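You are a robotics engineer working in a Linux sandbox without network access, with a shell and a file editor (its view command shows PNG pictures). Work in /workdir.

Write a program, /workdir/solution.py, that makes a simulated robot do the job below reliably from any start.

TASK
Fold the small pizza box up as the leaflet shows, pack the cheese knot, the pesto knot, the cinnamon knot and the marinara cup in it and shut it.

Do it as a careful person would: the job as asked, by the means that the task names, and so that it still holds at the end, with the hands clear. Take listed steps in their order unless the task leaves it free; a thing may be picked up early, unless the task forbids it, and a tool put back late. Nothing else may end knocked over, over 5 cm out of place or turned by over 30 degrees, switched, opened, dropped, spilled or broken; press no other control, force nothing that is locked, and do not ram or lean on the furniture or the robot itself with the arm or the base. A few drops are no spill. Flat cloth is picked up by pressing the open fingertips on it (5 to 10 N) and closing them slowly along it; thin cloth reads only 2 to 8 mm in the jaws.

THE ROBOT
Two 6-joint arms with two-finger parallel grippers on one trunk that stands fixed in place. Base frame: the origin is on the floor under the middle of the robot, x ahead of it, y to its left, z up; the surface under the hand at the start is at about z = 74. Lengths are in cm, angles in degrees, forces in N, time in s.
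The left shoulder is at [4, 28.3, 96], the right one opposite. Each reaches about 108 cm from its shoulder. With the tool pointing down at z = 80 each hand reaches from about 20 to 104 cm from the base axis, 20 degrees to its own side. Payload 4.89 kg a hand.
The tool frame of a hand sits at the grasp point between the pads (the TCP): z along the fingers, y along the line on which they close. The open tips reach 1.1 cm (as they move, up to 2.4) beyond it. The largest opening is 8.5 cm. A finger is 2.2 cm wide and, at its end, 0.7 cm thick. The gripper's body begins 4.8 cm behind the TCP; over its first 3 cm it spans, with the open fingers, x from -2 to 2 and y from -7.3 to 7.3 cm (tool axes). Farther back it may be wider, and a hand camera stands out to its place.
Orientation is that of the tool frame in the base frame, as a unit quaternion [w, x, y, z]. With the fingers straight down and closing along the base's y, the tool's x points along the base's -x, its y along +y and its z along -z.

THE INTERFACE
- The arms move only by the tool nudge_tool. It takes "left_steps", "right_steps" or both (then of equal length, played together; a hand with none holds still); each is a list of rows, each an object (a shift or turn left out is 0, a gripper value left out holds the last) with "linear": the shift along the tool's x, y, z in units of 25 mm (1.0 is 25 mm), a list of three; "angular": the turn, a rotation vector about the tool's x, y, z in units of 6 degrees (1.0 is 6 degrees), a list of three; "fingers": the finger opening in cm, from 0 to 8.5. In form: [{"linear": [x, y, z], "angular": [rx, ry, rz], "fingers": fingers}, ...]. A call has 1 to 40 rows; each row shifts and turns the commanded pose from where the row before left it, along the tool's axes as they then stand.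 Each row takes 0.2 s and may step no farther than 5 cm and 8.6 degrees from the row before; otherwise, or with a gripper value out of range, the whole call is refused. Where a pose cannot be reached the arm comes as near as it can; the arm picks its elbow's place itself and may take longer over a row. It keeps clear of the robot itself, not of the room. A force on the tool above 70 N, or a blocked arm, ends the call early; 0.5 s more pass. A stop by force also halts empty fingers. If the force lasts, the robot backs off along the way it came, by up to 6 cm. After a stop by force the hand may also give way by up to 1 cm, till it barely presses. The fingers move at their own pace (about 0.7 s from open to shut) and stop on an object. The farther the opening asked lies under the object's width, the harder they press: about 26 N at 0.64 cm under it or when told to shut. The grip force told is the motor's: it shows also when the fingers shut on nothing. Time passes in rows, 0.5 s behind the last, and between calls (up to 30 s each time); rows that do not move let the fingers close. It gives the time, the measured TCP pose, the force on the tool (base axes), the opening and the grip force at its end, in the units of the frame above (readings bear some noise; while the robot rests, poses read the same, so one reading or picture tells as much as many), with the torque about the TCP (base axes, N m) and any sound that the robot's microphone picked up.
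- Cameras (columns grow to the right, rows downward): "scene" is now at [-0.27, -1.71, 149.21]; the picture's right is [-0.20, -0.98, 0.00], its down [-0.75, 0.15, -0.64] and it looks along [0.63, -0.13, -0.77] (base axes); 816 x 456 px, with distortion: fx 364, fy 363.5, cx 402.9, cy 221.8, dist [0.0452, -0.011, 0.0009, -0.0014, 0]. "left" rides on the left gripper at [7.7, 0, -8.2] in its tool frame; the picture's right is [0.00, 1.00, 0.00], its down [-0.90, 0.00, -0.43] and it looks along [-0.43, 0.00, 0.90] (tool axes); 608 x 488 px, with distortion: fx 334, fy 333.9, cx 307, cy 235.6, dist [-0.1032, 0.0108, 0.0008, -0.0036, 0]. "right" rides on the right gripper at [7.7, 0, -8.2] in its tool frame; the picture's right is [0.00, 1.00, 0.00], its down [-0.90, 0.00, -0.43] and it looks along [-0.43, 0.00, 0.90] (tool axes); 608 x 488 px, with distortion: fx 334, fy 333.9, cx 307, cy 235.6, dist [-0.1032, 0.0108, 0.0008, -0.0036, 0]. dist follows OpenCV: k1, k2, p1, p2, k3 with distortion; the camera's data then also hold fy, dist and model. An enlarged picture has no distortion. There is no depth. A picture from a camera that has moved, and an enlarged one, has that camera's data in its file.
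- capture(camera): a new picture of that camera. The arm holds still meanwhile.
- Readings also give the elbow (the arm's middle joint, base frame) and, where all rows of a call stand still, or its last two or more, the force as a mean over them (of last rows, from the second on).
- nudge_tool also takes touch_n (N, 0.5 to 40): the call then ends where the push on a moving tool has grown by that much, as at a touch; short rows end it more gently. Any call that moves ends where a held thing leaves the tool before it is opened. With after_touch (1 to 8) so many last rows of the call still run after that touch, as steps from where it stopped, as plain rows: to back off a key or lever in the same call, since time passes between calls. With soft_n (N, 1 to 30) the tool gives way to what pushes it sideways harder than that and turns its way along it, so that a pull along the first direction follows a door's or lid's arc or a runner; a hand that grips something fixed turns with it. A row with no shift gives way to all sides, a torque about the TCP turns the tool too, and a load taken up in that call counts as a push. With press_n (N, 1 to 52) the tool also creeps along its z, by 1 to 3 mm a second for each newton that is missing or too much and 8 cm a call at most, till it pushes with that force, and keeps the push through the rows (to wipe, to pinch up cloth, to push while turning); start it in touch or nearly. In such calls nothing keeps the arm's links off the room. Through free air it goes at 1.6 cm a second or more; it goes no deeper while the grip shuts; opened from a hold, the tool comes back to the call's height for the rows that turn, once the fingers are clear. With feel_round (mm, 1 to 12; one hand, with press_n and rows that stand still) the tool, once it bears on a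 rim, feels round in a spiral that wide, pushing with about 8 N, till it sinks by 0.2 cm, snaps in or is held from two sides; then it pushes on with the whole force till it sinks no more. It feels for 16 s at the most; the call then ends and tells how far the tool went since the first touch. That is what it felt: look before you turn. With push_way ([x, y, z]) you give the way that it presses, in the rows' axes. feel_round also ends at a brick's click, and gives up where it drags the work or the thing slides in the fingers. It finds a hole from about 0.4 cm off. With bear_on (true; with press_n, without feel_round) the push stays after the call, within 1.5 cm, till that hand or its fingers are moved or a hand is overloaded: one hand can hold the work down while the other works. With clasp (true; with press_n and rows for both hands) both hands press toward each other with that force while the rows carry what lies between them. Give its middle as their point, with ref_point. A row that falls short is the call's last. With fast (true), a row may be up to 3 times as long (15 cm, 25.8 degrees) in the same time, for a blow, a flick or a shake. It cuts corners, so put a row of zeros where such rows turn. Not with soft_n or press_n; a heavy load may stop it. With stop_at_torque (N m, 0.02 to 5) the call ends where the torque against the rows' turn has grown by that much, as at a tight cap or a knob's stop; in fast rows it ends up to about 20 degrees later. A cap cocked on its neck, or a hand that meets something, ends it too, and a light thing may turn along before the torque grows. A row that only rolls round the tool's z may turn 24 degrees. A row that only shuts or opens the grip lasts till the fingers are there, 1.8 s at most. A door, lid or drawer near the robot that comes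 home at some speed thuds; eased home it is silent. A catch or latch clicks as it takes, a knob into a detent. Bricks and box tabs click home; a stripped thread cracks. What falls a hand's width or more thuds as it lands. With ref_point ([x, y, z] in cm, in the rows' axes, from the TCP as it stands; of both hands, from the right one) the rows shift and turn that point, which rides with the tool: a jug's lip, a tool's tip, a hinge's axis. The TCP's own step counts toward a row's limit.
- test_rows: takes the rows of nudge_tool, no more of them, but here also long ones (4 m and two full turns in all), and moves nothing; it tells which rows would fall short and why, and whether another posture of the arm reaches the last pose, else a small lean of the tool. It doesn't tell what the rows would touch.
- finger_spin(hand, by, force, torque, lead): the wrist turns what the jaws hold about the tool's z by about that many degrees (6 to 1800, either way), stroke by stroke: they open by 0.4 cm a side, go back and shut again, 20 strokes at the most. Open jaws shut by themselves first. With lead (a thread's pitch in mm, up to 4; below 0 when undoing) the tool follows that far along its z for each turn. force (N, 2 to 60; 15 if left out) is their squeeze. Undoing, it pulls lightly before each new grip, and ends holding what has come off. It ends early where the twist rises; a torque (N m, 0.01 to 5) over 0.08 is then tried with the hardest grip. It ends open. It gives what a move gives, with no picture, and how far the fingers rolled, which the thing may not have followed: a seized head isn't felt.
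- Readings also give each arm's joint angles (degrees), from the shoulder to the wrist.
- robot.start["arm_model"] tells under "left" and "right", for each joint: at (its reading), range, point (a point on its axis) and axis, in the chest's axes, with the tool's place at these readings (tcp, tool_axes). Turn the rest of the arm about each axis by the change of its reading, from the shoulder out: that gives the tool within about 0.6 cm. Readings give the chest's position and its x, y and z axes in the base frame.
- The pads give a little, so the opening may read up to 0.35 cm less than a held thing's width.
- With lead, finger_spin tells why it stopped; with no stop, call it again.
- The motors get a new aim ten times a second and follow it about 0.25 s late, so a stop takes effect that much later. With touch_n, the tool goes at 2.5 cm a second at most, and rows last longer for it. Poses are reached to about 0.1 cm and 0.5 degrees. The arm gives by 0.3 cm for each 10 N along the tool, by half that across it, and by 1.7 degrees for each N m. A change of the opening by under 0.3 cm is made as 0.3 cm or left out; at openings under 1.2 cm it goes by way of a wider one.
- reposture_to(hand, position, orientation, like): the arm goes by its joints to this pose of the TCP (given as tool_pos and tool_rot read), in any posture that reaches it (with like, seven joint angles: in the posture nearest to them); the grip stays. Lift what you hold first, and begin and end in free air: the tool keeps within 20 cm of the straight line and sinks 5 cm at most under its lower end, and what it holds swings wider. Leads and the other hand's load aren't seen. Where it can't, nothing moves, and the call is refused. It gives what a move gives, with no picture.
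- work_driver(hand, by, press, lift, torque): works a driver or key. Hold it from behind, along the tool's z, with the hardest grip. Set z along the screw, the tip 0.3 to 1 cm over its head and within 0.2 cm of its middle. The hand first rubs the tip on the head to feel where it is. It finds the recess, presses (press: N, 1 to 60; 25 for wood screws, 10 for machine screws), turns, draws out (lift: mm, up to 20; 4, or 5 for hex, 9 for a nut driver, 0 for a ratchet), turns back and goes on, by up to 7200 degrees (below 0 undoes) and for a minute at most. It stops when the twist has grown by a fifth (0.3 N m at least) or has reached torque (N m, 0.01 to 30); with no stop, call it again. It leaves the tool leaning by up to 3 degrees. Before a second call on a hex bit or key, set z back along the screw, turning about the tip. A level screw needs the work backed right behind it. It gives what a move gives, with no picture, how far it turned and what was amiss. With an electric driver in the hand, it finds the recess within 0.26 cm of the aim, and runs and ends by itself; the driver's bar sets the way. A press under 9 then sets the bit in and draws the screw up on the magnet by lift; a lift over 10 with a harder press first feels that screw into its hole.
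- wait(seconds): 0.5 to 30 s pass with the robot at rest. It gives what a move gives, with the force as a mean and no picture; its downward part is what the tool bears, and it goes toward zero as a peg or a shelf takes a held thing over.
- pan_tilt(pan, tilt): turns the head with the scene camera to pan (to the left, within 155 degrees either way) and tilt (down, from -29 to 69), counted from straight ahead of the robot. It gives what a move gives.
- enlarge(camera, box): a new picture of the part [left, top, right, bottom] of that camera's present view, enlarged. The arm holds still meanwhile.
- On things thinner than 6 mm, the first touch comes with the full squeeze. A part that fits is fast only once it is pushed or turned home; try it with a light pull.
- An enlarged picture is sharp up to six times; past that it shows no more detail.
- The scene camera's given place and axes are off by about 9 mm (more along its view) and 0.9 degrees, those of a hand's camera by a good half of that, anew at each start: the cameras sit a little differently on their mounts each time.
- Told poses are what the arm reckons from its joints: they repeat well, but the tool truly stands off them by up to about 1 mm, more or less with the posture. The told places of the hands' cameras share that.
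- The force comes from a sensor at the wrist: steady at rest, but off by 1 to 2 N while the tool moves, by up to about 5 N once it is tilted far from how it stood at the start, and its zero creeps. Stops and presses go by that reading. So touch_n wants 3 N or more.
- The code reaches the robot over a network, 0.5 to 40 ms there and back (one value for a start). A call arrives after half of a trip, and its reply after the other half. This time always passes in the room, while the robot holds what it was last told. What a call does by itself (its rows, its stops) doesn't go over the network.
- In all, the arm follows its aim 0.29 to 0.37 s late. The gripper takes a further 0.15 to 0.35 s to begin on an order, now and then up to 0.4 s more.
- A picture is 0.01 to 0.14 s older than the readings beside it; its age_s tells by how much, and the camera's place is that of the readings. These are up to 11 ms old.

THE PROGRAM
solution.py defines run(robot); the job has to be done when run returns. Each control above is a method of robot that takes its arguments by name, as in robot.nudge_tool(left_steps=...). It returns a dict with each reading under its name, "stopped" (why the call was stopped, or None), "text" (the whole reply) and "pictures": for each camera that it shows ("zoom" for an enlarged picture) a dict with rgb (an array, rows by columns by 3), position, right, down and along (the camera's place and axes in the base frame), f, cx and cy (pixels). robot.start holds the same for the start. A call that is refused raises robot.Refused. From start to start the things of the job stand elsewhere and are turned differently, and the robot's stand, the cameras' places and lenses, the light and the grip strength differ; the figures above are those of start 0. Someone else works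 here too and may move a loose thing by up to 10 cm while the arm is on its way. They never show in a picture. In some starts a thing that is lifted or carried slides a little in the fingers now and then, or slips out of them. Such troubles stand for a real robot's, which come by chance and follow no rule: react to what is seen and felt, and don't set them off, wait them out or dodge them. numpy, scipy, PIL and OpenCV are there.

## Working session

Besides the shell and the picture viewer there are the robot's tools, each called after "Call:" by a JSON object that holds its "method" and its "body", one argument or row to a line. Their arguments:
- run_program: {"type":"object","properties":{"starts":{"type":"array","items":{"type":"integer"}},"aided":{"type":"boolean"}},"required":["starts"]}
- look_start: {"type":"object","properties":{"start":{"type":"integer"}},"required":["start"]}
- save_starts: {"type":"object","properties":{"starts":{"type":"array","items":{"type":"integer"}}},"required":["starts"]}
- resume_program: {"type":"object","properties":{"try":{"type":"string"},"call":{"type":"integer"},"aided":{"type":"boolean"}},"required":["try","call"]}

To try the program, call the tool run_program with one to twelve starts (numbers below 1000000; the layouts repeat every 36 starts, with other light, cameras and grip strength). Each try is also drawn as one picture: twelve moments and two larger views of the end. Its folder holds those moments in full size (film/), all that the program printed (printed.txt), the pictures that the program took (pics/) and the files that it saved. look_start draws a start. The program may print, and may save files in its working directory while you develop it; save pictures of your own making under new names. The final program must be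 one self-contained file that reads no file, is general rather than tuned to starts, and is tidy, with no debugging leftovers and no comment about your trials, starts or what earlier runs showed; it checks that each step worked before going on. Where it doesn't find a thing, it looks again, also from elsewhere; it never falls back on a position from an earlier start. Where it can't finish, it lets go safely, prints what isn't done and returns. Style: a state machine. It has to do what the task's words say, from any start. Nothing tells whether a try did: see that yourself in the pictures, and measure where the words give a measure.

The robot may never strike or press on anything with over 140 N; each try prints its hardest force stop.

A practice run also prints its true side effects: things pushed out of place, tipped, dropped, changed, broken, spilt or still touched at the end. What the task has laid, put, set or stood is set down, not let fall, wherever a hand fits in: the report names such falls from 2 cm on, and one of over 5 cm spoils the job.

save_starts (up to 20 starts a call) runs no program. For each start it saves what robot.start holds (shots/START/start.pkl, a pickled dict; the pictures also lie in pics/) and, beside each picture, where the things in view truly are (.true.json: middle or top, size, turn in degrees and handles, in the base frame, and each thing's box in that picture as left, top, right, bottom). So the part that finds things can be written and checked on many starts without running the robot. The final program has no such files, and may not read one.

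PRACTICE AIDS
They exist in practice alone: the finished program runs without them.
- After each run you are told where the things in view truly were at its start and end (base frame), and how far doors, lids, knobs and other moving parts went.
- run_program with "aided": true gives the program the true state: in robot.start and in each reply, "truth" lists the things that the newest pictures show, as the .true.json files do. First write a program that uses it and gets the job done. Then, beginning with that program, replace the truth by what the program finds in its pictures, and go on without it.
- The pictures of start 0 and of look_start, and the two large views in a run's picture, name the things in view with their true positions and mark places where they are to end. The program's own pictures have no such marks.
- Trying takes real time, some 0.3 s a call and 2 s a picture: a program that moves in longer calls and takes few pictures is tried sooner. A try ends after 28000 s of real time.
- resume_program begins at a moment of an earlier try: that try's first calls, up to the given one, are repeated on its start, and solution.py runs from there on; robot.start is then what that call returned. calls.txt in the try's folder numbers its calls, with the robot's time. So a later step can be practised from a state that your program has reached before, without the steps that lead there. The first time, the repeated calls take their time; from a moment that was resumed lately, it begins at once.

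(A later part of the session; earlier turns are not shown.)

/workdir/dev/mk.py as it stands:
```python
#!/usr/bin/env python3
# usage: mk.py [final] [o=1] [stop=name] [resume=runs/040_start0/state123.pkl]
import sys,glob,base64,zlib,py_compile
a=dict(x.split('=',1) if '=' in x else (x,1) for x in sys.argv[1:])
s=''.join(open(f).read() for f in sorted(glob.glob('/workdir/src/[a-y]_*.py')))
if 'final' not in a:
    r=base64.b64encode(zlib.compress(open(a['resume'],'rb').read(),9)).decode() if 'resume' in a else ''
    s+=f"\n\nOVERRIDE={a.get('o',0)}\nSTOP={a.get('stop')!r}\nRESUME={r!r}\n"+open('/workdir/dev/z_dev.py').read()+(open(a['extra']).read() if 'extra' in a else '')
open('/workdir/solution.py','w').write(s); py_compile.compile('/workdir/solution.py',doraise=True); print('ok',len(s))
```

```bash
cd /workdir && cat dev/x_self.py && head -c 5000 runs/061_start0/log.txt
```

```text
def experiment(self):
    r = self.robot.r; rng = np.random.default_rng(SEED); out = []; t0 = time.time()
    park = {h: Pose(ARMS[h].base + 45 * heading(55 * ARMS[h].side) + 22 * UP, down(180 + 55 * ARMS[h].side), OPEN) for h in HANDS}
    self.travel(park); self.settle(*HANDS)
    q0 = {h: self.joints(h) for h in HANDS}
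    tasks = [t for g in self.groups for t in g if isinstance(t, Task)]
    while len(out) < COUNT and time.time() - t0 < 1500:
        task = tasks[rng.integers(len(tasks))]; w = HANDS[rng.integers(2)]; o = OTHER[w]
        box = Box([rng.uniform(25, 85), rng.uniform(-70, 25), rng.uniform(-180, 180)])
        i, j = rng.integers(len(task.work.ways)), rng.integers(len(task.hold.ways))
        qw, sw = ARMS[w].solve(box.world(task.work.p[i]), box.axes @ task.work.R[i])
        qh, sh = ARMS[o].solve(box.world(task.hold.p[j, 0]), box.axes @ task.hold.R[j, 0])
        k = rng.integers(len(qw))
        if sh < 0 or sw[k] < 0: continue
        raw = lambda a, b: (norm(a[..., :, None, :] - b[..., None, :, :]) - RADII[:, None] - RADII).min((-1, -2))
        hb = ARMS[o].balls(qh, OPEN)
        g = raw(ARMS[w].balls(qw[k], OPEN), hb)
        near = min(norm(ARMS[h].chain(q)[0][:2] - ARMS[h].base[:2]) for h, q in ((w, qw[k]), (o, qh))) < 34
        if not (-4 < g < 4 or (near and rng.random() < 0.15 and g > 4)): continue
        P = {}
        n1, n2 = 14, 26
        P[o] = np.r_[np.linspace(q0[o], qh, n1 + 1), [qh] * n2]
        s = 1 - (1 - np.linspace(0, 1, n2 + 1)[1:]) ** 1.6
        P[w] = np.r_[[q0[w]] * (n1 + 1), q0[w] + np.outer(s, qw[k] - q0[w])]
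        gaps = raw(ARMS[w].balls(P[w], OPEN), ARMS[o].balls(P[o], OPEN))
        if gaps[:-8].min() < 0: continue
        rows = {}
        for h in HANDS:
            p, R, _ = ARMS[h].chain(P[h]); poses = list(map(Pose, p, R)); rows[h + '_steps'] = list(map(row_between, poses, poses[1:]))
        try: text = r.test_rows(**rows)['text']
        except r.Refused as e: text = 'REFUSED ' + str(e)
        out.append((task.name, w, P, OPEN, text))
        if len(out) < 12: L(task.name, w, gaps[-12:].round(1), text[:500])
        if len(out) % 20 == 0: pickle.dump(out, open('self.pkl', 'wb'))
    pickle.dump(out, open('self.pkl', 'wb')); L('n', len(out), time.time() - t0)
Job.find_blank = experiment
SEED, COUNT, OPEN = 1, 40, 0
  [1] t=4.4 r n17 tip [ 31.82 -78.84  41.66] F [ 0.2 -0.3  0.2] op 0.0 gf 21.5 | [  78.5  -23.  -136. ] 
  [2] t=8.5 l n17 tip [31.74 78.85 41.66] F [ 0.3 -1.   0. ] op 0.0 gf 21.2 | [  78.5  -23.  -136. ] 
left back ear left [19.2 18.1 16.7 15.4 14.  12.6 11.5  8.9  6.4  4.4  3.   2.3] every row is in reach
lift right [25.6 22.5 19.4 16.6 13.9 11.4  9.2  7.3  5.6  4.3  3.4  3. ] every row is in reach
front wall left [28.7 25.  21.4 18.1 15.1 12.3  9.9  7.8  6.2  4.8  3.7  3.2] every row is in reach
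front wall left [20.1 16.5 13.3  9.7  6.3  3.4  1.  -0.9 -1.8 -1.7 -1.6 -1.4] left hand would fall short: row 38, 39, 40 (row 38: the arm would meet the other arm; short by 1.1 cm and 1.0 degrees; another posture of the arm reaches the last pose)
front wall right [22.8 18.7 15.  11.9  9.6  7.5  6.   4.9  4.3  3.9  3.2  2.9] every row is in reach
left side left [19.5 16.2 12.5  9.   5.8  3.   0.7 -0.9 -1.6 -2.6 -3.5 -3.9] left hand would fall short: row 38, 39, 40 (row 38: the arm would meet the other arm; short by 1.9 cm and 1.0 degrees; another posture of the arm reaches the last pose)
left side left [39.9 34.1 28.5 23.2 18.2 13.7  9.6  6.2  3.4  1.7  0.9  0.5] right hand would fall short: row 14, 15, 16, 17, 18, 19, 20, 21, 22, 23, 24, 25, 26, 27, 28, 29, 30, 31, 32, 33, 34, 35, 36, 37, 38, 39, 40 (row 14: the arm would meet the robot's body; short by 0.6 cm and 1.0 degrees; no clear posture reaches the last pose from here; it does with the tool turned by [-13.0, 6.0, -5.0] degrees about the base axes)
lift right [26.5 22.1 18.  14.3 11.2  8.9  7.3  6.2  3.1  0.7 -1.  -1.8] right hand would fall short: row 38, 39, 40 (row 38: the arm would meet the other arm; short by 1.0 cm and 0.0 degrees; another posture of the arm reaches the last pose)
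inner wall right [20.4 15.2 10.6  6.2  1.8 -2.1 -3.9 -4.7 -3.4 -1.7 -1.8 -2.2] right hand would fall short: row 39, 40 (row 39: the arm would meet the other arm; short by 1.8 cm and 1.0 degrees; another posture of the arm reaches the last pose)
inner wall left [8.4 6.4 5.1 4.3 4.  3.5 3.  2.5 2.4 2.2 2.1 2.1] every row is in reach
front wall right [12.4  8.5  5.3  3.   0.9 -0.3 -1.7 -2.5 -3.4 -3.1 -3.7 -3.7] right hand would fall short: row 35, 36, 37, 38, 39, 40 (row 35: the arm would meet the other arm; short by 1.0 cm and 0.0 degrees; another posture of the arm reaches the last pose)
n 40 15.031409740447998
!! Not done: right side, left side, right front ear, left front ear, right back ear, left back ear, front wall, inner wall, right wing, left wing, flap, lift, raise, cheese knot, pesto knot, cinnamon knot, marinara cup, shut
== END t=8.5 calls 2 cpu 1 [  78.5  -23.  -136. ] 
```

```bash
cd /workdir && cat src/a_base.py src/b_arm.py
```

```text
"""Fold a small pizza box, pack three knots and a sauce cup into it and shut it.

Lengths are in cm, angles in degrees, forces in N. The box frame has its origin on the table
under the middle of the box's base, x towards its right side, y towards its lid and z up.
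"""
import heapq
import re
from collections import defaultdict, namedtuple
from contextlib import suppress
from functools import lru_cache, partial
from itertools import groupby, product

import cv2
import numpy as np
from scipy import ndimage, sparse
from scipy.optimize import linear_sum_assignment
from scipy.sparse.csgraph import dijkstra
from scipy.spatial.transform import Rotation

A = np.array
X, Y, UP = np.eye(3)
TABLE = 74.0
HANDS = ('left', 'right')
OTHER = {'left': 'right', 'right': 'left'}


class Trouble(Exception):
    """A step did not work out as it should."""


class Blocked(Trouble):
    """There is no free way for the arms; nothing has moved."""


# ---------------------------------------------------------------------------------- geometry

def sin(degrees):
    return np.sin(np.radians(degrees))


def cos(degrees):
    return np.cos(np.radians(degrees))


def dot(a, b):
    return (a * b).sum(-1)


def norm(v):
    return np.linalg.norm(v, axis=-1)


def unit(v):
    return v / (norm(v)[..., None] + 1e-12)


def wrap(degrees):
    return (degrees + 180) % 360 - 180


def heading(degrees):
    return A([cos(degrees), sin(degrees), 0.0])


def azimuth(v):
    return np.degrees(np.arctan2(v[1], v[0]))


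def rot(axis, degrees):
    x, y, z = axis
    cross = A([[0, -z, y], [z, 0, -x], [-y, x, 0]])
    return np.eye(3) + sin(degrees) * cross + (1 - cos(degrees)) * cross @ cross


def angle_between(R0, R1):
    return np.degrees(np.arccos(np.clip((np.trace(R0.T @ R1) - 1) / 2, -1, 1)))


def down(yaw, lean=0, toward=0):
    """Tool pointing down with its x along `yaw`, its body leaning to the azimuth `toward`."""
    return rot(heading(toward + 90), lean) @ rot(UP, yaw) @ np.diag([1.0, -1, -1])


# --------------------------------------------------------------------------------- the blank

CARD = 0.3
Panel = namedtuple('Panel', 'parent hinge out outline')


def cut_blank():
    """The panels as they lie flat: parent, a point on the crease, outward azimuth, outline."""
    def band(y0, half0, y1, half1):
        return [(-half0, y0), (half0, y0), (half1, y1), (-half1, y1)]

    panels = {
        'base': (None, (0, 0), 0, band(-9.65, 9.15, 9.65, 9.15)),
        'front wall': ('base', (0, -9.65), -90, band(-9.65, 9.15, -14.7, 9.15)),
        'wall top': ('front wall', (0, -14.7), -90, band(-14.7, 8.8, -15.45, 8.8)),
        'inner wall': ('wall top', (0, -15.45), -90, band(-15.45, 8.8, -20.15, 8.6)),
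        'back wall': ('base', (0, 9.65), 90, band(9.65, 9.0, 14.75, 9.0)),
        'lid': ('back wall', (0, 14.75), 90, band(14.75, 8.65, 33.1, 8.65)),
        'flap': ('lid', (0, 33.1), 90, band(33.1, 8.2, 37.35, 7.05)),
    }
    side = A([(9.15, -9.35), (14.25, -9.35), (14.25, 9.35), (9.15, 9.35)])
    ear = A([(9.35, 9.35), (14.05, 9.35), (14.05, 13.15), (13.1, 15.18), (9.35, 15.18)])
    wing = A([(8.65, 15.3), (10.3, 16.2), (12, 18.2), (13, 20.2), (13, 30.85), (8.65, 32.4)])
    for hand, sx in (('right', 1), ('left', -1)):
        panels[f'{hand} side'] = ('base', (9.15 * sx, 0), 90 - 90 * sx, side * (sx, 1))
        panels[f'{hand} wing'] = ('lid', (8.65 * sx, 25.5), 90 - 90 * sx, wing * (sx, 1))
        for end, sy in (('front', -1), ('back', 1)):
            panels[f'{hand} {end} ear'] = (f'{hand} side', (11.7 * sx, 9.35 * sy), 90 * sy,
                                           ear * (sx, sy))
    blank = {}
    for name, (parent, hinge, out, outline) in panels.items():
        outline = A(outline, float)
        if cv2.contourArea(outline.astype(np.float32), oriented=True) < 0:
            outline = outline[::-1]
        blank[name] = Panel(parent, A([*hinge, CARD / 2]), out,
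                            np.c_[outline, np.full(len(outline), CARD / 2)])
    return blank


BLANK = cut_blank()


class Box:
    """Where the box lies and how far each of its panels is folded."""

    def __init__(self, pose=(0, 0, 0), folds=()):
        self.pose = A(pose, float)
        self.folds = {**dict.fromkeys(BLANK, 0.0), **dict(folds)}
        self.origin = A([pose[0], pose[1], TABLE])
        self.axes = rot(UP, pose[2])
        self.frames = {}
        for name, panel in BLANK.items():
            R, t = self.frames[panel.parent] if panel.parent else (self.axes, self.origin)
            bend = rot(heading(panel.out - 90), self.folds[name])
            self.frames[name] = R @ bend, t + R @ (panel.hinge - bend @ panel.hinge)

    def at(self, pose):
        return Box(pose, self.folds)

    def folded(self, folds):
        return Box(self.pose, {**self.folds, **folds})

    def is_near(self, pose, within):
        return norm(np.r_[(self.pose - pose)[:2], wrap(self.pose[2] - pose[2]) * 0.3]) < within

    def world(self, points):
        return self.origin + A(points, float) @ self.axes.T

    def local(self, points):
        return (points - self.origin) @ self.axes

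    def corners(self, name):
        R, t = self.frames[name]
        return BLANK[name].outline @ R.T + t

    def distance(self, points):
        """From points to the nearest panel that stands off the table."""
        nearest = np.full(points.shape[:-1], 99.0)
        for name, (R, t) in self.frames.items():
            if self.corners(name)[:, 2].max() > TABLE + 1:
                outline, flat = BLANK[name].outline, (points - t) @ R
                gap = norm(flat - np.clip(flat, outline.min(0), outline.max(0))) - CARD / 2
                nearest = np.minimum(nearest, gap)
        return nearest

    def outline(self):
        """Points along the edges of all panels, in the box frame."""
        rings = [self.corners(name) for name in BLANK]
        return self.local(np.concatenate([ring + (np.roll(ring, 1, 0) - ring) * k / 4
                                          for ring in rings for k in range(4)]))

    def pierced(self, eye, points):
        """For each panel, at what share of the way from the eye to each point the ray meets it."""
        shares = []
        for name, (R, t) in self.frames.items():
            outline = BLANK[name].outline
            start, ray = (eye - t) @ R, (points - eye) @ R
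            share = (CARD / 2 - start[2]) / np.where(abs(ray[:, 2]) < 1e-6, 1e-6, ray[:, 2])
            outward = np.cross(np.roll(outline, -1, 0) - outline, UP)
            inside = ((start + ray * share[:, None]) @ outward.T < dot(outline, outward)).all(1)
            shares.append(np.where(inside & (share > 0), share, np.inf))
        return A(shares)


# ---------------------------------------------------------------------------------- the arms

TIP = 2.37
HAND_BALLS = A([
    [0, 0, 1.3, 1.1], [0, 0, -0.6, 1.3], [0, 1.2, -2.8, 1.7], [0, -1.2, -2.8, 1.7],
    [0, 3, -5.2, 2], [0, -3, -5.2, 2], [0, 4.3, -7.2, 2.1], [0, -4.3, -7.2, 2.1],
    [0, 0, -8.5, 3.8], [0, 0, -12, 4.3], [8.2, 0, -9.2, 2.2], [5.5, 0, -11, 1.5],
    [-5, 0, -11, 2.2], [0, 0, -16.5, 4.2], [0, 0, -20.5, 4.2], [0, 0, -24, 4.8], [0, 0, -27, 4.5]])
SPREAD = A([0.5, -0.5, 0.42, -0.42, 0.28, -0.28, 0.15, -0.15] + [0] * 9)
RADII = np.r_[HAND_BALLS[:, 3], 4.5, 4.5, 4.5, 4.3, 4.5, 4.5, 4.2, 4.2, 4.4, 4.8, 5.5, 6.5,
              6.5, 6.5, 5.5, 5.5, 5.5, 5.5, 7]
BERTHS = RADII + 0.6 * (np.arange(len(RADII)) >= len(HAND_BALLS))  # the radii from arm to arm


def tip_length(opening):
    """How far the fingertips reach beyond the TCP."""
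    return float(np.interp(opening, [2, 3.5, 5, 6.5, 7.5, 8.5], [TIP, 2.28, 2.08, 1.72, 1.42, 1.05]))


def hand_balls(p, R, opening=0):
    centres = HAND_BALLS[:, :3] + np.outer(SPREAD * opening, Y)
    return p[..., None, :] + centres @ np.swapaxes(R, -1, -2)


def ball_gap(a, b, some=slice(None)):
    """The gap between two arms, each given as its row of balls, of which `some` are looked at."""
    a, b = a[..., some, :], b[..., some, :]
    square = dot(a, a)[..., :, None] + dot(b, b)[..., None, :] - 2 * a @ np.swapaxes(b, -1, -2)
    return (np.sqrt(np.maximum(square, 0)) - BERTHS[some, None] - BERTHS[some]).min((-1, -2))


class Arm:
    """Closed-form kinematics of one arm with its elbow up, and its shape as a row of balls."""
    UPPER, FORE, OFFSET, LINK, TOOL = 42.5, 39.2, 13.4, 10.0, 24.2
    LIMITS = A([[-170, 170], [-95, 112], [2, 170], [-66, 273], [20, 160], [-175, 175]])

    def __init__(self, hand):
        self.side = 1 if hand == 'left' else -1
        self.base = A([6.0, 42 * self.side, 96])

    def plane(self, q1):
        c, s = np.cos(q1), np.sin(q1)
        return np.stack([c, -self.side * s, 0 * c], -1), np.stack([-s, -self.side * c, 0 * c], -1)

    def solve(self, p, R):
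        """Joint angles for tool poses, and how much slack each leaves (below 0: out of reach)."""
        z = R[..., 2]
        wrist = p - self.TOOL * z - self.base
        radius = np.maximum(norm(wrist[..., :2]), self.OFFSET + 1e-3)
        q1 = np.arctan2(-self.side * wrist[..., 1], wrist[..., 0]) - np.arcsin(self.OFFSET / radius)
        u, v = self.plane(q1)
        pitch = np.arctan2(dot(z, u), -z[..., 2])
        q5 = np.arccos(np.clip(dot(z, v), -1, 1))
        out = dot(wrist, u) - self.LINK * np.cos(pitch)
        up = wrist[..., 2] - self.LINK * np.sin(pitch)
        span = np.hypot(out, up)
        q3 = np.arccos(np.clip((span ** 2 - self.UPPER ** 2 - self.FORE ** 2)
                               / (2 * self.UPPER * self.FORE), -1, 1))
        q2 = np.arctan2(out, up) - np.arctan2(self.FORE * np.sin(q3),
                                              self.UPPER + self.FORE * np.cos(q3))
        w = u * np.cos(pitch)[..., None] + UP * np.sin(pitch)[..., None]
        q6 = np.arctan2(-self.side * dot(R[..., 1], w), -dot(R[..., 0], w))
        q = np.degrees(np.stack([q1, q2, q3, pitch + q2 + q3, q5, q6], -1))
        within = np.minimum(q - self.LIMITS[:, 0], self.LIMITS[:, 1] - q).min(-1)
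        reach = np.min([self.UPPER + self.FORE - span, span - 14.8, radius - 22], 0)
        return q, np.where(reach < 0, reach, np.minimum(reach, within / 3))

    def chain(self, q):
        q1, q2, q3, q4, q5, q6 = np.moveaxis(np.radians(q)[..., None], -2, 0)
        u, v = self.plane(q1[..., 0])
        elbow = self.base + self.UPPER * (u * np.sin(q2) + UP * np.cos(q2))
        fore = elbow + self.FORE * (u * np.sin(q2 + q3) + UP * np.cos(q2 + q3))
        pitch = q4 - q2 - q3
        w = u * np.cos(pitch) + UP * np.sin(pitch)
        z = (u * np.sin(pitch) - UP * np.cos(pitch)) * np.sin(q5) + v * np.cos(q5)
        x = -w * np.cos(q6) + np.cross(z, w) * np.sin(q6) * self.side
        wrist = fore + self.OFFSET * v + self.LINK * w
        links = [wrist - k * w for k in (5, 10, 13)] + [fore + k * v for k in (6.5, 0, -2)]
        links += [fore + (elbow - fore) * k / 6 for k in range(1, 7)] + [elbow + 7 * v]
        links += [elbow + 13.8 * v + (self.base - elbow) * k / 5 for k in range(6)]
        return wrist + self.TOOL * z, np.stack([x, np.cross(z, x), z], -1), np.stack(links, -2)

    def balls(self, q, opening=0):
        p, R, links = self.chain(q)
        return np.concatenate([hand_balls(p, R, opening), links], -2)


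ARMS = {hand: Arm(hand) for hand in HANDS}
```

```bash
cd /workdir && sed -i 's/^SEED, COUNT, OPEN = .*/SEED, COUNT, OPEN = 2, 2000, 0/' dev/x_self.py && python3 dev/mk.py o=0 extra=dev/x_self.py && cat src/e_plan.py
```

```text
ok 105262


# ---------------------------------------------------------------------------------- planning

SIDES = ('right side', 'left side')
EARS = ('right front ear', 'left front ear', 'right back ear', 'left back ear')
FRONT = ('front wall', 'wall top', 'inner wall')
WINGS = ('right wing', 'left wing')
CREASED = dict(zip(FRONT, (50, 56, 27)))
WALLED = dict.fromkeys(SIDES + EARS + FRONT, 90)
FOLDED = {**WALLED, **dict.fromkeys(WINGS, 92), 'flap': 68}
OVERFOLD = {**dict.fromkeys(SIDES + EARS, 166), **dict.fromkeys(WINGS, 161), 'flap': 124}
BULKY = [6, 7, 9, 10, 12, 16, 19, 21, 24]
HOVER = 12.0
SLOTS = A([(3.4, 3.6), (-3.4, 3.6), (3.4, -3.2), (-3.4, -3.2)])

Stance = namedtuple('Stance', 'margin worker work hold')
Reach = namedtuple('Reach', 'margin hand first then lean')


def hovering(tip, R=down(0)):
    """Where a fingertip waits before it comes down along its own axis."""
    return tip + R[:, 2] / R[2, 2] * max(HOVER - tip[2], 5)


def width(name):
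    """How far a panel reaches out from its crease."""
    panel = BLANK[name]
    return ((panel.outline - panel.hinge) @ heading(panel.out)).max()


def rate_poses(room, hand, p, R, opening=0):
    """The margin that each row of tool poses leaves an arm, and the arm's shape at each pose."""
    q, slack = ARMS[hand].solve(p, R)
    margin = np.where(abs(np.diff(q[..., 5])).max(-1, initial=0) > 180, -9, slack.min(-1))
    balls = np.zeros(p.shape[:-1] + (len(RADII), 3))
    reached = margin > 0
    if reached.any():
        balls[reached] = ARMS[hand].balls(q[reached], opening)
        margin[reached] = np.minimum(margin[reached], room.clearance(balls[reached]).min(-1))
    return margin, balls


class Ways:
    """Several ways for one hand to do its part, each a row of (fingertip, orientation)."""

    def __init__(self, ways, costs=None, opening=0):
        self.ways, self.opening = ways, opening
        self.costs = np.zeros(len(ways)) if costs is None else A(costs)
        self.R = A([[R for _, R in way] for way in ways])
        self.tips = A([[tip for tip, _ in way] for way in ways], float)
        self.p = self.tips - self.R[..., 2] * TIP

    def rate(self, room, hand, box):
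        return rate_poses(room, hand, box.world(self.p), box.axes @ self.R, self.opening)


def holds(points, states):
    """Ways to press a closed, leaning hand on one of the points, clear of the box in all states."""
    ways, costs = [], []
    for point, lean, toward, spin in product(points, (20, 30, 42, 54), range(0, 360, 30), (180, 0)):
        R = down(toward + spin, lean, toward)
        tip = A([*point, CARD + 1.1 * sin(lean)])
        ways.append([(tip, R), (hovering(tip, R), R)])
        costs.append(0.03 * lean + 1.5 * (lean > 45) + 0.1 * norm(A(point) - points[0]))
    found = Ways(ways)
    balls = hand_balls(found.p[:, 0], found.R[:, 0])[:, 2:] + UP * TABLE
    gap = np.min([Box(folds=state).distance(balls) for state in states] + [balls[..., 2] - TABLE], 0)
    gap = (gap - HAND_BALLS[2:, 3]).min(1)
    keep = np.flatnonzero(gap > 0.6)
    return Ways([ways[k] for k in keep], [costs[k] + max(0, 1.5 - gap[k]) for k in keep])


class Task:
    """A step for two hands: one works while the other holds the box down.

    `support` lists (x, y, depth): points that have to lie so far inside the table's edge.
    """

    def __init__(self, name, state, work, hold, support):
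        self.name, self.work, self.hold, self.support = name, work, hold, A(support, float)
        self.outline = Box(folds=state).outline()

    def margin(self, room, box):
        return self.stance(room, box).margin

    def stance(self, room, box):
        """The best choice of hands and ways with the box where it is."""
        best = Stance(-9, None, None, None)
        room_left = (room.lookup(box.world(self.support * (1, 1, 0)))[0] - self.support[:, 2]).min()
        room_left = min(room_left, room.lookup(box.world(self.outline))[1:].min() + 0.5, 3)
        top = -np.inf
        for hand in HANDS if room_left > 0 else ():
            work, working = self.work.rate(room, hand, box)
            if work.max() <= 0:
                continue
            hold, holding = self.hold.rate(room, OTHER[hand], box)
            hold = np.minimum(hold, room.lookup(box.world(self.hold.tips[:, 0]))[0] - 3)
            ways, usable = np.flatnonzero(work > 0), np.flatnonzero(hold > 0)
            if not len(usable):
                continue
            margins = np.minimum(np.minimum(work[ways, None], hold[usable]), room_left)
            costs = self.work.costs[ways, None] + self.hold.costs[usable]
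            margins = np.minimum(margins, ball_gap(working[ways, None, -1], holding[usable, 0], BULKY) - 1)
            for k in np.argsort(-worth(margins, costs), axis=None)[:16]:
                i, j = np.unravel_index(k, margins.shape)
                if worth(margins[i, j], costs[i, j]) <= top:
                    break
                poses, holder = working[ways[i]], holding[usable[j]]
                margin = min(margins[i, j], ball_gap(poses, holder[0]).min() - 1,
                             ball_gap(poses[[0, -1]], holder[1]).min() - 1)
                if worth(margin, costs[i, j]) > top:
                    top = worth(margin, costs[i, j])
                    best = Stance(margin, hand, self.work.ways[ways[i]], self.hold.ways[usable[j]])
        return best


def worth(margin, cost):
    return margin + 2 * np.minimum(margin, 1.5) - 0.5 * cost


def over_path(name, top, shift):
    """A fingertip's way from a panel's free edge up and over its crease, drifting along the crease."""
    panel, reach, path = BLANK[name], width(name), []
    for fold in np.linspace(10, top, 26):
        if fold < 90:
            early = max(0, 1 - fold / 57)
            out, up = reach * cos(fold) - 0.8 * early, max(0.1, reach * sin(fold) - 1.2 + 0.6 * early)
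        else:
            out, up = (reach - 1.2) * cos(fold), (reach - 1.2) * sin(fold) + CARD / 2 * (1 - cos(fold))
        path.append(panel.hinge * (1, 1, 0) + heading(panel.out) * (out + CARD / 2 * sin(fold) + 1.1)
                    + heading(panel.out + 90) * shift + UP * up)
    return path


def flap_task(name, state, done, points, shifts):
    """Folding up a panel that lies flat on the table."""
    panel, top = BLANK[name], OVERFOLD[name]
    start, ways = panel.hinge * (1, 1, 0) + heading(panel.out) * (width(name) + 2), []
    for shift in shifts:
        over = over_path(name, top, shift)
        ways += [[(tip, down(panel.out + spin)) for tip in (hovering(start), start, over[12], over[-1])]
                 for spin in (0, 180)]
    work = Ways(ways, np.repeat(np.abs(shifts), 2) * 0.1)
    hold = holds(points, [done, {**done, name: top}])
    return Task(name, state, work, hold, [(*start[:2], 2), (*points[0], 4), (0, 3, 6)])


def ear_path(name, R, top):
    """A fingertip's sweep round an ear's upright crease."""
    sx, sy = np.sign(BLANK[name].hinge[:2])
    path = []
    for fold in np.r_[-50, np.linspace(-30, top, 19)]:
        along, behind = A([-sx * sin(fold), sy * cos(fold), 0]), A([sx * cos(fold), sy * sin(fold), 0])
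        finger = CARD / 2 + 1.1 * abs(R[:, 0] @ behind) + 0.7 * abs(R[:, 1] @ behind)
        path.append(A([sx * 9.15, sy * 9.35, 2.2]) + 3.8 * along + behind * (finger + max(0, -fold) / 23))
    return path


def side_push(name, R):
    """A fingertip's way that sets the side wall next to an ear upright again."""
    sx, sy = np.sign(BLANK[name].hinge[:2])
    finger = 1.1 * abs(R[0, 0]) + 0.7 * abs(R[0, 1])
    return [A([sx * (x + finger), sy * y, 4.1]) for x, y in ((11, 12), (11, 6.5), (8.95, 6.5), (10.5, 6.5))]


def ear_task(name):
    ways = []
    for yaw in (0, 90, 180, 270):
        path = ear_path(name, down(yaw), OVERFOLD[name])
        ways.append([(tip, down(yaw)) for tip in [hovering(path[0])] + path[::6] + [hovering(path[8])]])
    state, (sx, sy) = dict.fromkeys(SIDES, 90), np.sign(BLANK[name].hinge[:2])
    points = [(0, -sy), (-3 * sx, -4 * sy), (0, 6 - 18 * sy), (-4 * sx, 27), (-4 * sx, -18)]
    hold = holds(points, [{**state, **dict.fromkeys(EARS, fold)} for fold in (0, 95)])
    return Task(name, state, Ways(ways), hold, [(0, 0, 7), (0, 6, 4), (0, -5, 4)])


def front_path(R, lean):
    """A fingertip's way that stands the front wall up and bends its inner wall over.

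    On the way the hand comes to lean away from the box by `lean`.
    """
    path = []
    for fold in range(6, 91, 4):
        early = max(0, 1 - fold / 69)
        path.append(A([0, -10.75 - 10.5 * cos(fold) - CARD / 2 * sin(fold) + 0.8 * early,
                       min(8.2, 10.5 * sin(fold) - 2.3 + 1.3 * early)]))
    for tilt in range(10, 91, 10):
        crease = A([0, -9.65 + 0.75 * sin(tilt / 2), 5.2 + 0.75 * cos(tilt / 2)])
        path.append(crease + rot(X, -tilt) @ (0, -CARD / 2, 3.3) - 1.1 * cos(tilt) * Y)
    path += list(np.linspace((0, -5.9, 5.2), (0, -6.9, 3.9), 6))
    leans = np.interp(range(len(path)), [8, 22], [0, lean])
    return [(tip + UP * 1.1 * sin(each), rot(X, each) @ R) for tip, each in zip(path, leans)]


def wall_pinch(lean, y, z):
    """Tip, tilt and opening with one finger on the front wall's top edge and one's end at y, z."""
    tilt, inner = rot(X, -lean), A([0, y, z])
    opening = (inner - (0, -9.8, 5.35)) @ tilt[:, 1]
    return inner - tilt[:, 1] * opening / 2 - tilt[:, 2] * (TIP - tip_length(opening)), tilt, opening


def crease_task():
    ways = [[((0, -22, HOVER), R), ((0, -22, 0), R), *front_path(R, lean)[12::8]]
            for lean in (0, 18) for R in (down(90), down(270))]
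    state = dict.fromkeys(SIDES + EARS, 93)
    hold = holds([(0, 6), (0, 4), (0, 8)], [state])
    return Task('front wall', state, Ways(ways, [0, 0, 1, 1]), hold, [(0, -22, 2), (0, -5, 6)])


def roll_task():
    poses = (((0, -20, HOVER), 20), ((0, -20, 3.5), 20), ((0, -8, 5), 20),
             ((0, -8.5, 2.6), 0), ((0, -9.2, HOVER), 0), ((0, -9.5, 2), -30))
    ways = Ways([[(tip, rot(X, tilt) @ down(yaw)) for tip, tilt in poses] for yaw in (0, 180)], opening=3)
    state = {**dict.fromkeys(SIDES + EARS, 93), **CREASED}
    hold = holds([(0, 6), (0, 12), (0, 18), (0, 24)], [state])
    return Task('inner wall', state, ways, hold, [(0, -10, 2), (0, -5, 6)])


def lid_point(wall, lid, along=18.35):
    """A point on the lid's middle line, for folds of the back wall and of the lid."""
    return A([0, 9.65 + 5.1 * cos(wall) + along * cos(wall + lid),
              CARD / 2 + 5.1 * sin(wall) + along * sin(wall + lid)])


def lid_arc(swing):
    """Where an upright fingertip stands behind the lid's edge to swing it up so far."""
    edge = lid_point(swing, 0)
    return edge + 1.25 * Y - UP * min(edge[2] - 0.5, np.interp(swing, [10, 45, 90], [3.5, 2.8, 3.8]))


def lid_push(swing):
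    """Where the fingertip bears on the lid once the back wall stands and the lid swings on."""
    lean = np.interp(swing, [90, 130], [0, 20])
    touch = lid_point(90, swing - 90, np.interp(swing, [100, 145], [15.5, 8.5]))
    off = CARD / 2 + 1.1 * abs(sin(swing + lean))
    return touch + off * A([0, sin(swing), -cos(swing)]), down(90, lean, 90)


def flap_grip(swing, yaw):
    """Where the fingers hold the lid's flap while they lift the lid so far."""
    tilt = rot(X, 0.62 * swing)
    return lid_point(0.62 * swing, 0.38 * swing) + 1.8 * tilt[:, 2], tilt @ down(yaw)


BEHIND_LID = A([0, 36.2, 0.6])
BACK_PUSH = down(90, 35, 90)
TO_BACK_WALL = ((0, 13.9, 18), (0, 13.4, 10), (0, 12.6, 6), (0, 10.6, 4.5))
FROM_BACK_WALL = ((0, 14, 5), (0, 24, 12), (0, 28, 26))
TUCK = down(-90, 25, -90)
ON_TABLE = [(x, y, 0) for x in (-9, 9) for y in (-9.5, 9.5)]


def lift_task():
    ways = [[(hovering(tip), R), *(flap_grip(swing, yaw) for swing in (0, 20, 35, 50, 65))]
            for yaw in (0, 180) for tip, R in [flap_grip(0, yaw)]]
    hold = holds([(0, -1), (0, 2)], [FOLDED, {**FOLDED, 'back wall': 40, 'lid': 25}])
    return Task('lift', FOLDED, Ways(ways, opening=4), hold, [(0, 0, 7), (0, 14, 2)])


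def raise_task():
    way = [(tip, down(90)) for tip in (BEHIND_LID + 18 * UP, BEHIND_LID, lid_arc(45), lid_arc(90))]
    way += [(tip, BACK_PUSH) for tip in TO_BACK_WALL + FROM_BACK_WALL]
    states = [{**FOLDED, 'back wall': wall, 'lid': lid} for wall, lid in ((0, 0), (60, 40), (90, 10))]
    hold = holds([(0, -1), (0, -3)], states)
    return Task('raise', FOLDED, Ways([way]), hold, [(0, 0, 7), (0, 9, 2)])


def shut_task():
    way = [(tip, down(90)) for tip in (BEHIND_LID + 22 * UP, BEHIND_LID, lid_arc(45), lid_arc(90))]
    way += [lid_push(swing) for swing in (128, 150, 180)]
    hold = Ways([[(A([0, -9.3, 6.0]), TUCK), (A([0, -16, 14.0]), TUCK)]])
    return Task('shut', {**FOLDED, 'back wall': 25, 'lid': 5}, Ways([way]), hold, ON_TABLE)


def carry_path(box, source, target):
    """Where a carried thing's underside goes: low over the table and just over the box's wall."""
    line = np.linspace(source, target, 2 + int(norm(target - source) / 2))
    heights = np.arange(4.0, 26, 0.5)
    rim = A([(2.6 * cos(a), 2.6 * sin(a), z) for a in range(0, 360, 45) for z in (0, 1.5, 3)])
    points = np.dstack(np.broadcast_arrays(line[:, :1], line[:, 1:], TABLE + heights))
    clear = box.distance(points[:, :, None] + rim).min(2) > 1.0
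    clear &= box.distance(points + 10 * UP) > 6.5
    lowest = np.where(clear, heights[0], np.minimum(heights + 0.5, heights[-1])).max(1)
    return np.c_[line, TABLE + ndimage.maximum_filter1d(lowest, 3)]


def gripping(foot, yaw, lean, back=0):
    """The tool's place and turn as it holds a thing that stands at `foot`, or so far back from there."""
    R = down(yaw) @ rot(Y, lean)
    return foot + 1.35 * UP - (1.3 + back) * R[:, 2], R


class Packing:
    """The step that puts one thing into its slot; `places` tells where all the things are."""

    def __init__(self, name, slot, places):
        self.name, self.slot, self.places = name, slot, places

    def yaws(self, room, box):
        """The turns of the hand at which the open fingers come down clear of everything else."""
        place = self.places[self.name]
        others = A([other for name, other in self.places.items() if name != self.name])
        yaws = azimuth(others[norm(others - place).argmin()] - place) + np.arange(0, 360, 22.5)
        fingers = A([hand_balls(A([*place, TABLE + 3]), down(yaw), 7)[:8] for yaw in yaws])
        gaps = np.min([norm(fingers[:, :2, None, :2] - others).min((1, 2)) - 3.6,
                       abs(room.lookup(fingers[:, :2])[2] + 1).min(1) + 0.3,
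                       (box.distance(fingers) - RADII[:8]).min(1)], 0)
        return yaws[gaps > min(gaps.max(), 2) - 0.3]

    def reach(self, room, box):
        """The best hand with its turns for taking the thing and setting it down, upright if it can be."""
        place, target = A([*self.places[self.name], TABLE]), box.world([*self.slot, 0])
        pairs = A([(yaw, yaw + wrap(box.pose[2] + 45 + 90 * k - yaw))
                   for yaw in self.yaws(room, box) for k in range(4)])
        pairs = pairs[abs(pairs[:, 1] - pairs[:, 0]) <= 70]
        stations = [(share, place + share * (target - place) + height * UP, back) for share, height, back
                    in ((0, 0, 10), (0, 6, 0), (0.5, 6, 0), (1, 10, 0), (1, 0, 0))]
        best = Reach(-9, None, None, None, None)
        for lean in (0, 15, -15, 30, -30):
            poses = [[gripping(foot, first + share * (then - first), lean, back)
                      for share, foot, back in stations] for first, then in pairs]
            p, R = (A([[pose[k] for pose in row] for row in poses]) for k in (0, 1))
            for hand in HANDS:
                margin, balls = rate_poses(room, hand, p, R, 6)
                if margin.max() > 0:
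                    margin = np.minimum(margin, (box.distance(balls) - RADII)[..., 4:].min((1, 2)) + 1)
                    margin = np.minimum(margin, 3 - abs(lean) / 20) - abs(pairs[:, 1] - pairs[:, 0]) / 500
                    if margin.max() > best.margin:
                        best = Reach(margin.max(), hand, *pairs[margin.argmax()], lean)
            if best.margin > 1.3 or any(self.stands_near(arm) for arm in ARMS.values()):
                break
        return best

    def stands_near(self, arm):
        return arm.solve(A([*self.places[self.name], TABLE + 13]), down(180))[1] > 2

    def margin(self, room, box):
        if box.folds['back wall'] < 5:
            box = box.folded({**FOLDED, 'back wall': 30, 'lid': 12})
        line = np.linspace([*self.places[self.name], TABLE + 10], box.world([*self.slot, 10]), 20)
        margin = min(room.lookup(box.world(ON_TABLE))[0].min(),
                     box.distance(line).min() - 2, box.distance(line + 6 * UP).min() - 6)
        return min(margin, self.reach(room, box).margin) if margin > 0 else margin


def make_tasks(places):
    """All steps in their order, as groups whose members may come in any order."""
    sides = [flap_task(name, {}, dict.fromkeys(SIDES, 90), [(-2.5 * sx, y) for y in (0, -3, 3)], (0, -5, 5))
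             for name, sx in zip(SIDES, (1, -1))]
    wings = [flap_task(name, WALLED, FOLDED, [(-3 * sx, y) for y in (25.5, 22, 29)], (0, -3.5, 3.5))
             for name, sx in zip(WINGS, (1, -1))]
    flap = flap_task('flap', {**FOLDED, 'flap': 0}, FOLDED, [(0, 22), (0, 19)], (0, -4, 4))
    packing = [[Packing(name, slot, places)] for name, slot in zip(THINGS, SLOTS)]
    return [sides, [ear_task(name) for name in EARS], [crease_task()], [roll_task()], wings + [flap],
            [lift_task()], [raise_task()], *packing, [shut_task()]]


class Moves:
    """The poses to which the box can be slid, with the cheapest way to each."""
    BETWEEN = ((1.5, 1.5, 5), (0, 0, 5), (1.5, 1.5, 0), (1.5, 0, 0), (0, 1.5, 0))

    def __init__(self, room, box, turning):
        self.turning = turning
        steps = [np.arange(-24, 25) * 3.0, np.arange(-33, 34) * 3.0, np.arange(36 if turning else 1) * 10.0]
        poses = box.pose + np.stack(np.meshgrid(*steps, indexing='ij'), -1)
        here = np.ravel_multi_index((24, 33, 0), poses.shape[:3])
        self.poses = poses.reshape(-1, 3)
        outline = box.outline()
        hull = outline[cv2.convexHull(outline[:, :2].astype(np.float32), returnPoints=False)[:, 0]]
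        outline = np.concatenate([np.linspace(a, b, 2 + int(norm(b - a) / 3))[1:]
                                  for a, b in zip(hull, np.roll(hull, 1, 0))])
        free = np.full((len(self.poses), 4), -9.0)
        near = room.lookup(self.poses)[0] > 4
        near &= np.min([norm(self.poses[:, :2] - arm.base[:2]) for arm in ARMS.values()], 0) < 92
        near[here] = True
        for yaw in np.unique(self.poses[:, 2]):
            pick = np.flatnonzero(near & (self.poses[:, 2] == yaw))
            points = self.poses[pick, None] * (1, 1, 0) + np.r_[[(0, 5, 0)], outline] @ rot(UP, yaw).T
            inside, tall, low = room.lookup(points)
            trunk = np.maximum(points[..., 0] - 16, abs(points[..., 1]) - 54)
            free[pick] = np.c_[inside[:, 0] - 5, tall.min(1), low.min(1), trunk.min(1)]
        usable = (free >= np.minimum(1.5, free[here] - 0.1)).all(1).reshape(poses.shape[:3])
        free = free.min(1)
        index = np.arange(usable.size).reshape(usable.shape)
        links = []
        for step in A(list(np.ndindex(3, 3, 3 if turning else 1))) - (1, 1, turning):
            both = usable & np.roll(usable, step, (0, 1, 2))
            ends = index[both], np.roll(index, step, (0, 1, 2))[both]
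            links.append((*ends, norm(step * (3, 3, 2.5)) * (1 + np.maximum(0, 3 - free[ends[1]])) + 1e-3))
        starts, ends, costs = (np.concatenate(each) for each in zip(*links))
        self.costs, self.before = dijkstra(sparse.csr_matrix((costs, (starts, ends)), (usable.size,) * 2),
                                           indices=here, return_predecessors=True)
        self.coarse = (np.indices(usable.shape).sum(0) % 2 == 0) & (index % usable.shape[2] % 2 == 0)
        self.coarse = (self.coarse & (np.indices(usable.shape)[0] % 2 == 0)).ravel()

    def best(self, box, demands):
        """The way to the nearest pose that suits the first demand and as many next ones as may be."""
        reachable = np.flatnonzero(np.isfinite(self.costs))
        reachable = reachable[np.argsort(self.costs[reachable])]
        coarse, ends = self.coarse[reachable], np.empty((0, 5))
        rounds = [(reachable[coarse], 0, 1.5), (reachable[~coarse], 0, 0.9)]
        rounds += [(reachable, A(nudge) * (1, 1, self.turning), 0.7) for nudge in self.BETWEEN]
        for nodes, nudge, enough in rounds:
            poses = self.poses[nodes] + nudge
            ends = np.r_[ends, np.c_[poses, nodes, [demands[0](box.at(pose)) for pose in poses]]]
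            if (ends[:, 4] > enough).any():
                break
        else:
            return None
        ends = ends[ends[:, 4] >= min(1.5, ends[:, 4].max())][:150]
        for demand in demands[1:]:
            margins = np.minimum(ends[:, 4], [demand(box.at(end[:3])) for end in ends])
            if not (margins > 1.2).any():
                break
            ends = np.c_[ends[:, :4], margins][margins > 1.2]
        end = ends[(self.costs[ends[:, 3].astype(int)] - 12 * ends[:, 4]).argmin()]
        nodes = [int(end[3])]
        while self.before[nodes[-1]] >= 0:
            nodes.append(self.before[nodes[-1]])
        path = self.poses[nodes[::-1]]
        if (path[-1] != end[:3]).any():
            path = np.r_[path, [end[:3]]]
        path[:, 2] = np.unwrap(path[:, 2], period=360)
        return path


def sliding_grips(box):
    """Where a hand may take the box to slide it, as (fingertip, orientation, cost)."""
    walls = [(A([9.15 * sx, y, 3]), 90, X) for name, sx in zip(SIDES, (1, -1)) if box.folds[name] > 70
             for y in (0, -3)]
    walls += [(A([x, -9.25, 3]), 0, Y) for x in (0, -3, 3) if box.folds['inner wall'] > 70]
    if walls:
        return [(tip, rot(across, lean) @ down(yaw + spin), abs(lean) / 20 + abs(tip[:2]).min() / 10)
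                for tip, yaw, across in walls for spin in (0, 180) for lean in (0, -25, 25)]
    return [(A([0, 6, CARD + 1.1 * sin(lean)]), down(toward + 180, lean, toward), lean / 20)
            for lean in (0, 20, 40) for toward in range(0, 360, 30)]


def plan_slides(room, box, path):
    """Hands with their tool poses along a path of box poses, those first that follow most of it."""
    axes = A([rot(UP, yaw) for yaw in path[:, 2]])
    origins = np.c_[path[:, :2], np.full(len(path), TABLE)]
    plans = []
    for tip, R, cost in sliding_grips(box):
        p, turned = origins + axes @ (tip - R[:, 2] * TIP), axes @ R
        if (box.distance(hand_balls(p[0], turned[0], 3)) - HAND_BALLS[:, 3])[4:].min() < 0.5:
            continue
        for hand in HANDS:
            margin, _ = rate_poses(room, hand, np.stack([p, p - 10 * turned[..., 2]], 1),
                                   np.stack([turned] * 2, 1), 3)
            roll = ARMS[hand].solve(p, turned)[0][:, 5]
            fine = (margin > 0.7) & (abs(np.diff(roll, prepend=roll[0])) < 90)
            count = np.argmin(np.r_[fine, False])
            if count > 1:
                gain = count + min(margin[:count].min(), 3) / 3
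                plans.append((cost - gain, hand, p[:count], turned[:count]))
    return [plan[1:] for plan in sorted(plans, key=lambda plan: plan[0])]
```

Call:
{"method": "run_program", "body": {
  "starts": [0]
}}

```text
start 0: the program ran to its end; ended at 47 s after 2002 calls; force stops 0; side effects: none; picture: runs/062_start0/film.png
truly, at the start (base frame, cm): small pizza box middle [78.5, -23.0, 74.1], turned -136.0 degrees; cheese knot middle [51.6, 12.8, 75.7], turned -92.0 degrees; small pizza box inside top [78.6, -23.1, 74.3], turned -136.0 degrees; pesto knot middle [51.3, 4.4, 75.7], turned -42.0 degrees; cinnamon knot middle [60.0, 12.6, 75.7], turned 8.0 degrees; marinara cup middle [59.7, 4.2, 75.7], turned -92.0 degrees; small pizza box right front ear middle [61.6, -22.2, 74.1], turned to -0.0 degrees (shut 90.0, open 0.0); order tray middle [55.6, 8.5, 74.6], turned -92.0 degrees; small pizza box inner wall middle [66.1, -10.0, 74.1], turned to 0.0 degrees (shut 90.0, open 0.0); small pizza box wall top middle [68.1, -12.1, 74.1], turned to -0.0 degrees (shut 90.0, open 0.0); small pizza box front wall middle [70.1, -14.1, 74.1], turned to -0.0 degrees (shut 90.0, open 0.0); small pizza box right side middle [70.0, -31.1, 74.1], turned to 0.0 degrees (shut 90.0, open 0.0); small pizza box left front ear middle [78.5, -6.1, 74.1], turned to -0.0 degrees (shut 90.0, open 0.0)
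truly, at the end (base frame, cm): small pizza box middle [78.5, -23.0, 74.1], turned -136.0 degrees; cheese knot middle [51.6, 12.8, 75.7], turned -92.0 degrees; small pizza box inside top [78.6, -23.1, 74.3], turned -136.0 degrees; pesto knot middle [51.3, 4.4, 75.7], turned -42.0 degrees; cinnamon knot middle [60.0, 12.6, 75.7], turned 8.0 degrees; marinara cup middle [59.7, 4.2, 75.7], turned -92.0 degrees
truly, parts that move: small pizza box right front ear turns from 90 (shut) to 0 (open) degrees: -0 at the start, -0 to -0 on the way, -0 at the end; small pizza box inner wall turns from 90 (shut) to 0 (open) degrees: 0 at the start, 0 to 0 on the way, 0 at the end; small pizza box wall top turns from 90 (shut) to 0 (open) degrees: -0 at the start, -0 to -0 on the way, -0 at the end; small pizza box front wall turns from 90 (shut) to 0 (open) degrees: -0 at the start, -0 to -0 on the way, -0 at the end; small pizza box right side turns from 90 (shut) to 0 (open) degrees: 0 at the start, 0 to 0 on the way, 0 at the end; small pizza box left front ear turns from 90 (shut) to 0 (open) degrees: -0 at the start, -0 to -0 on the way, -0 at the end
```

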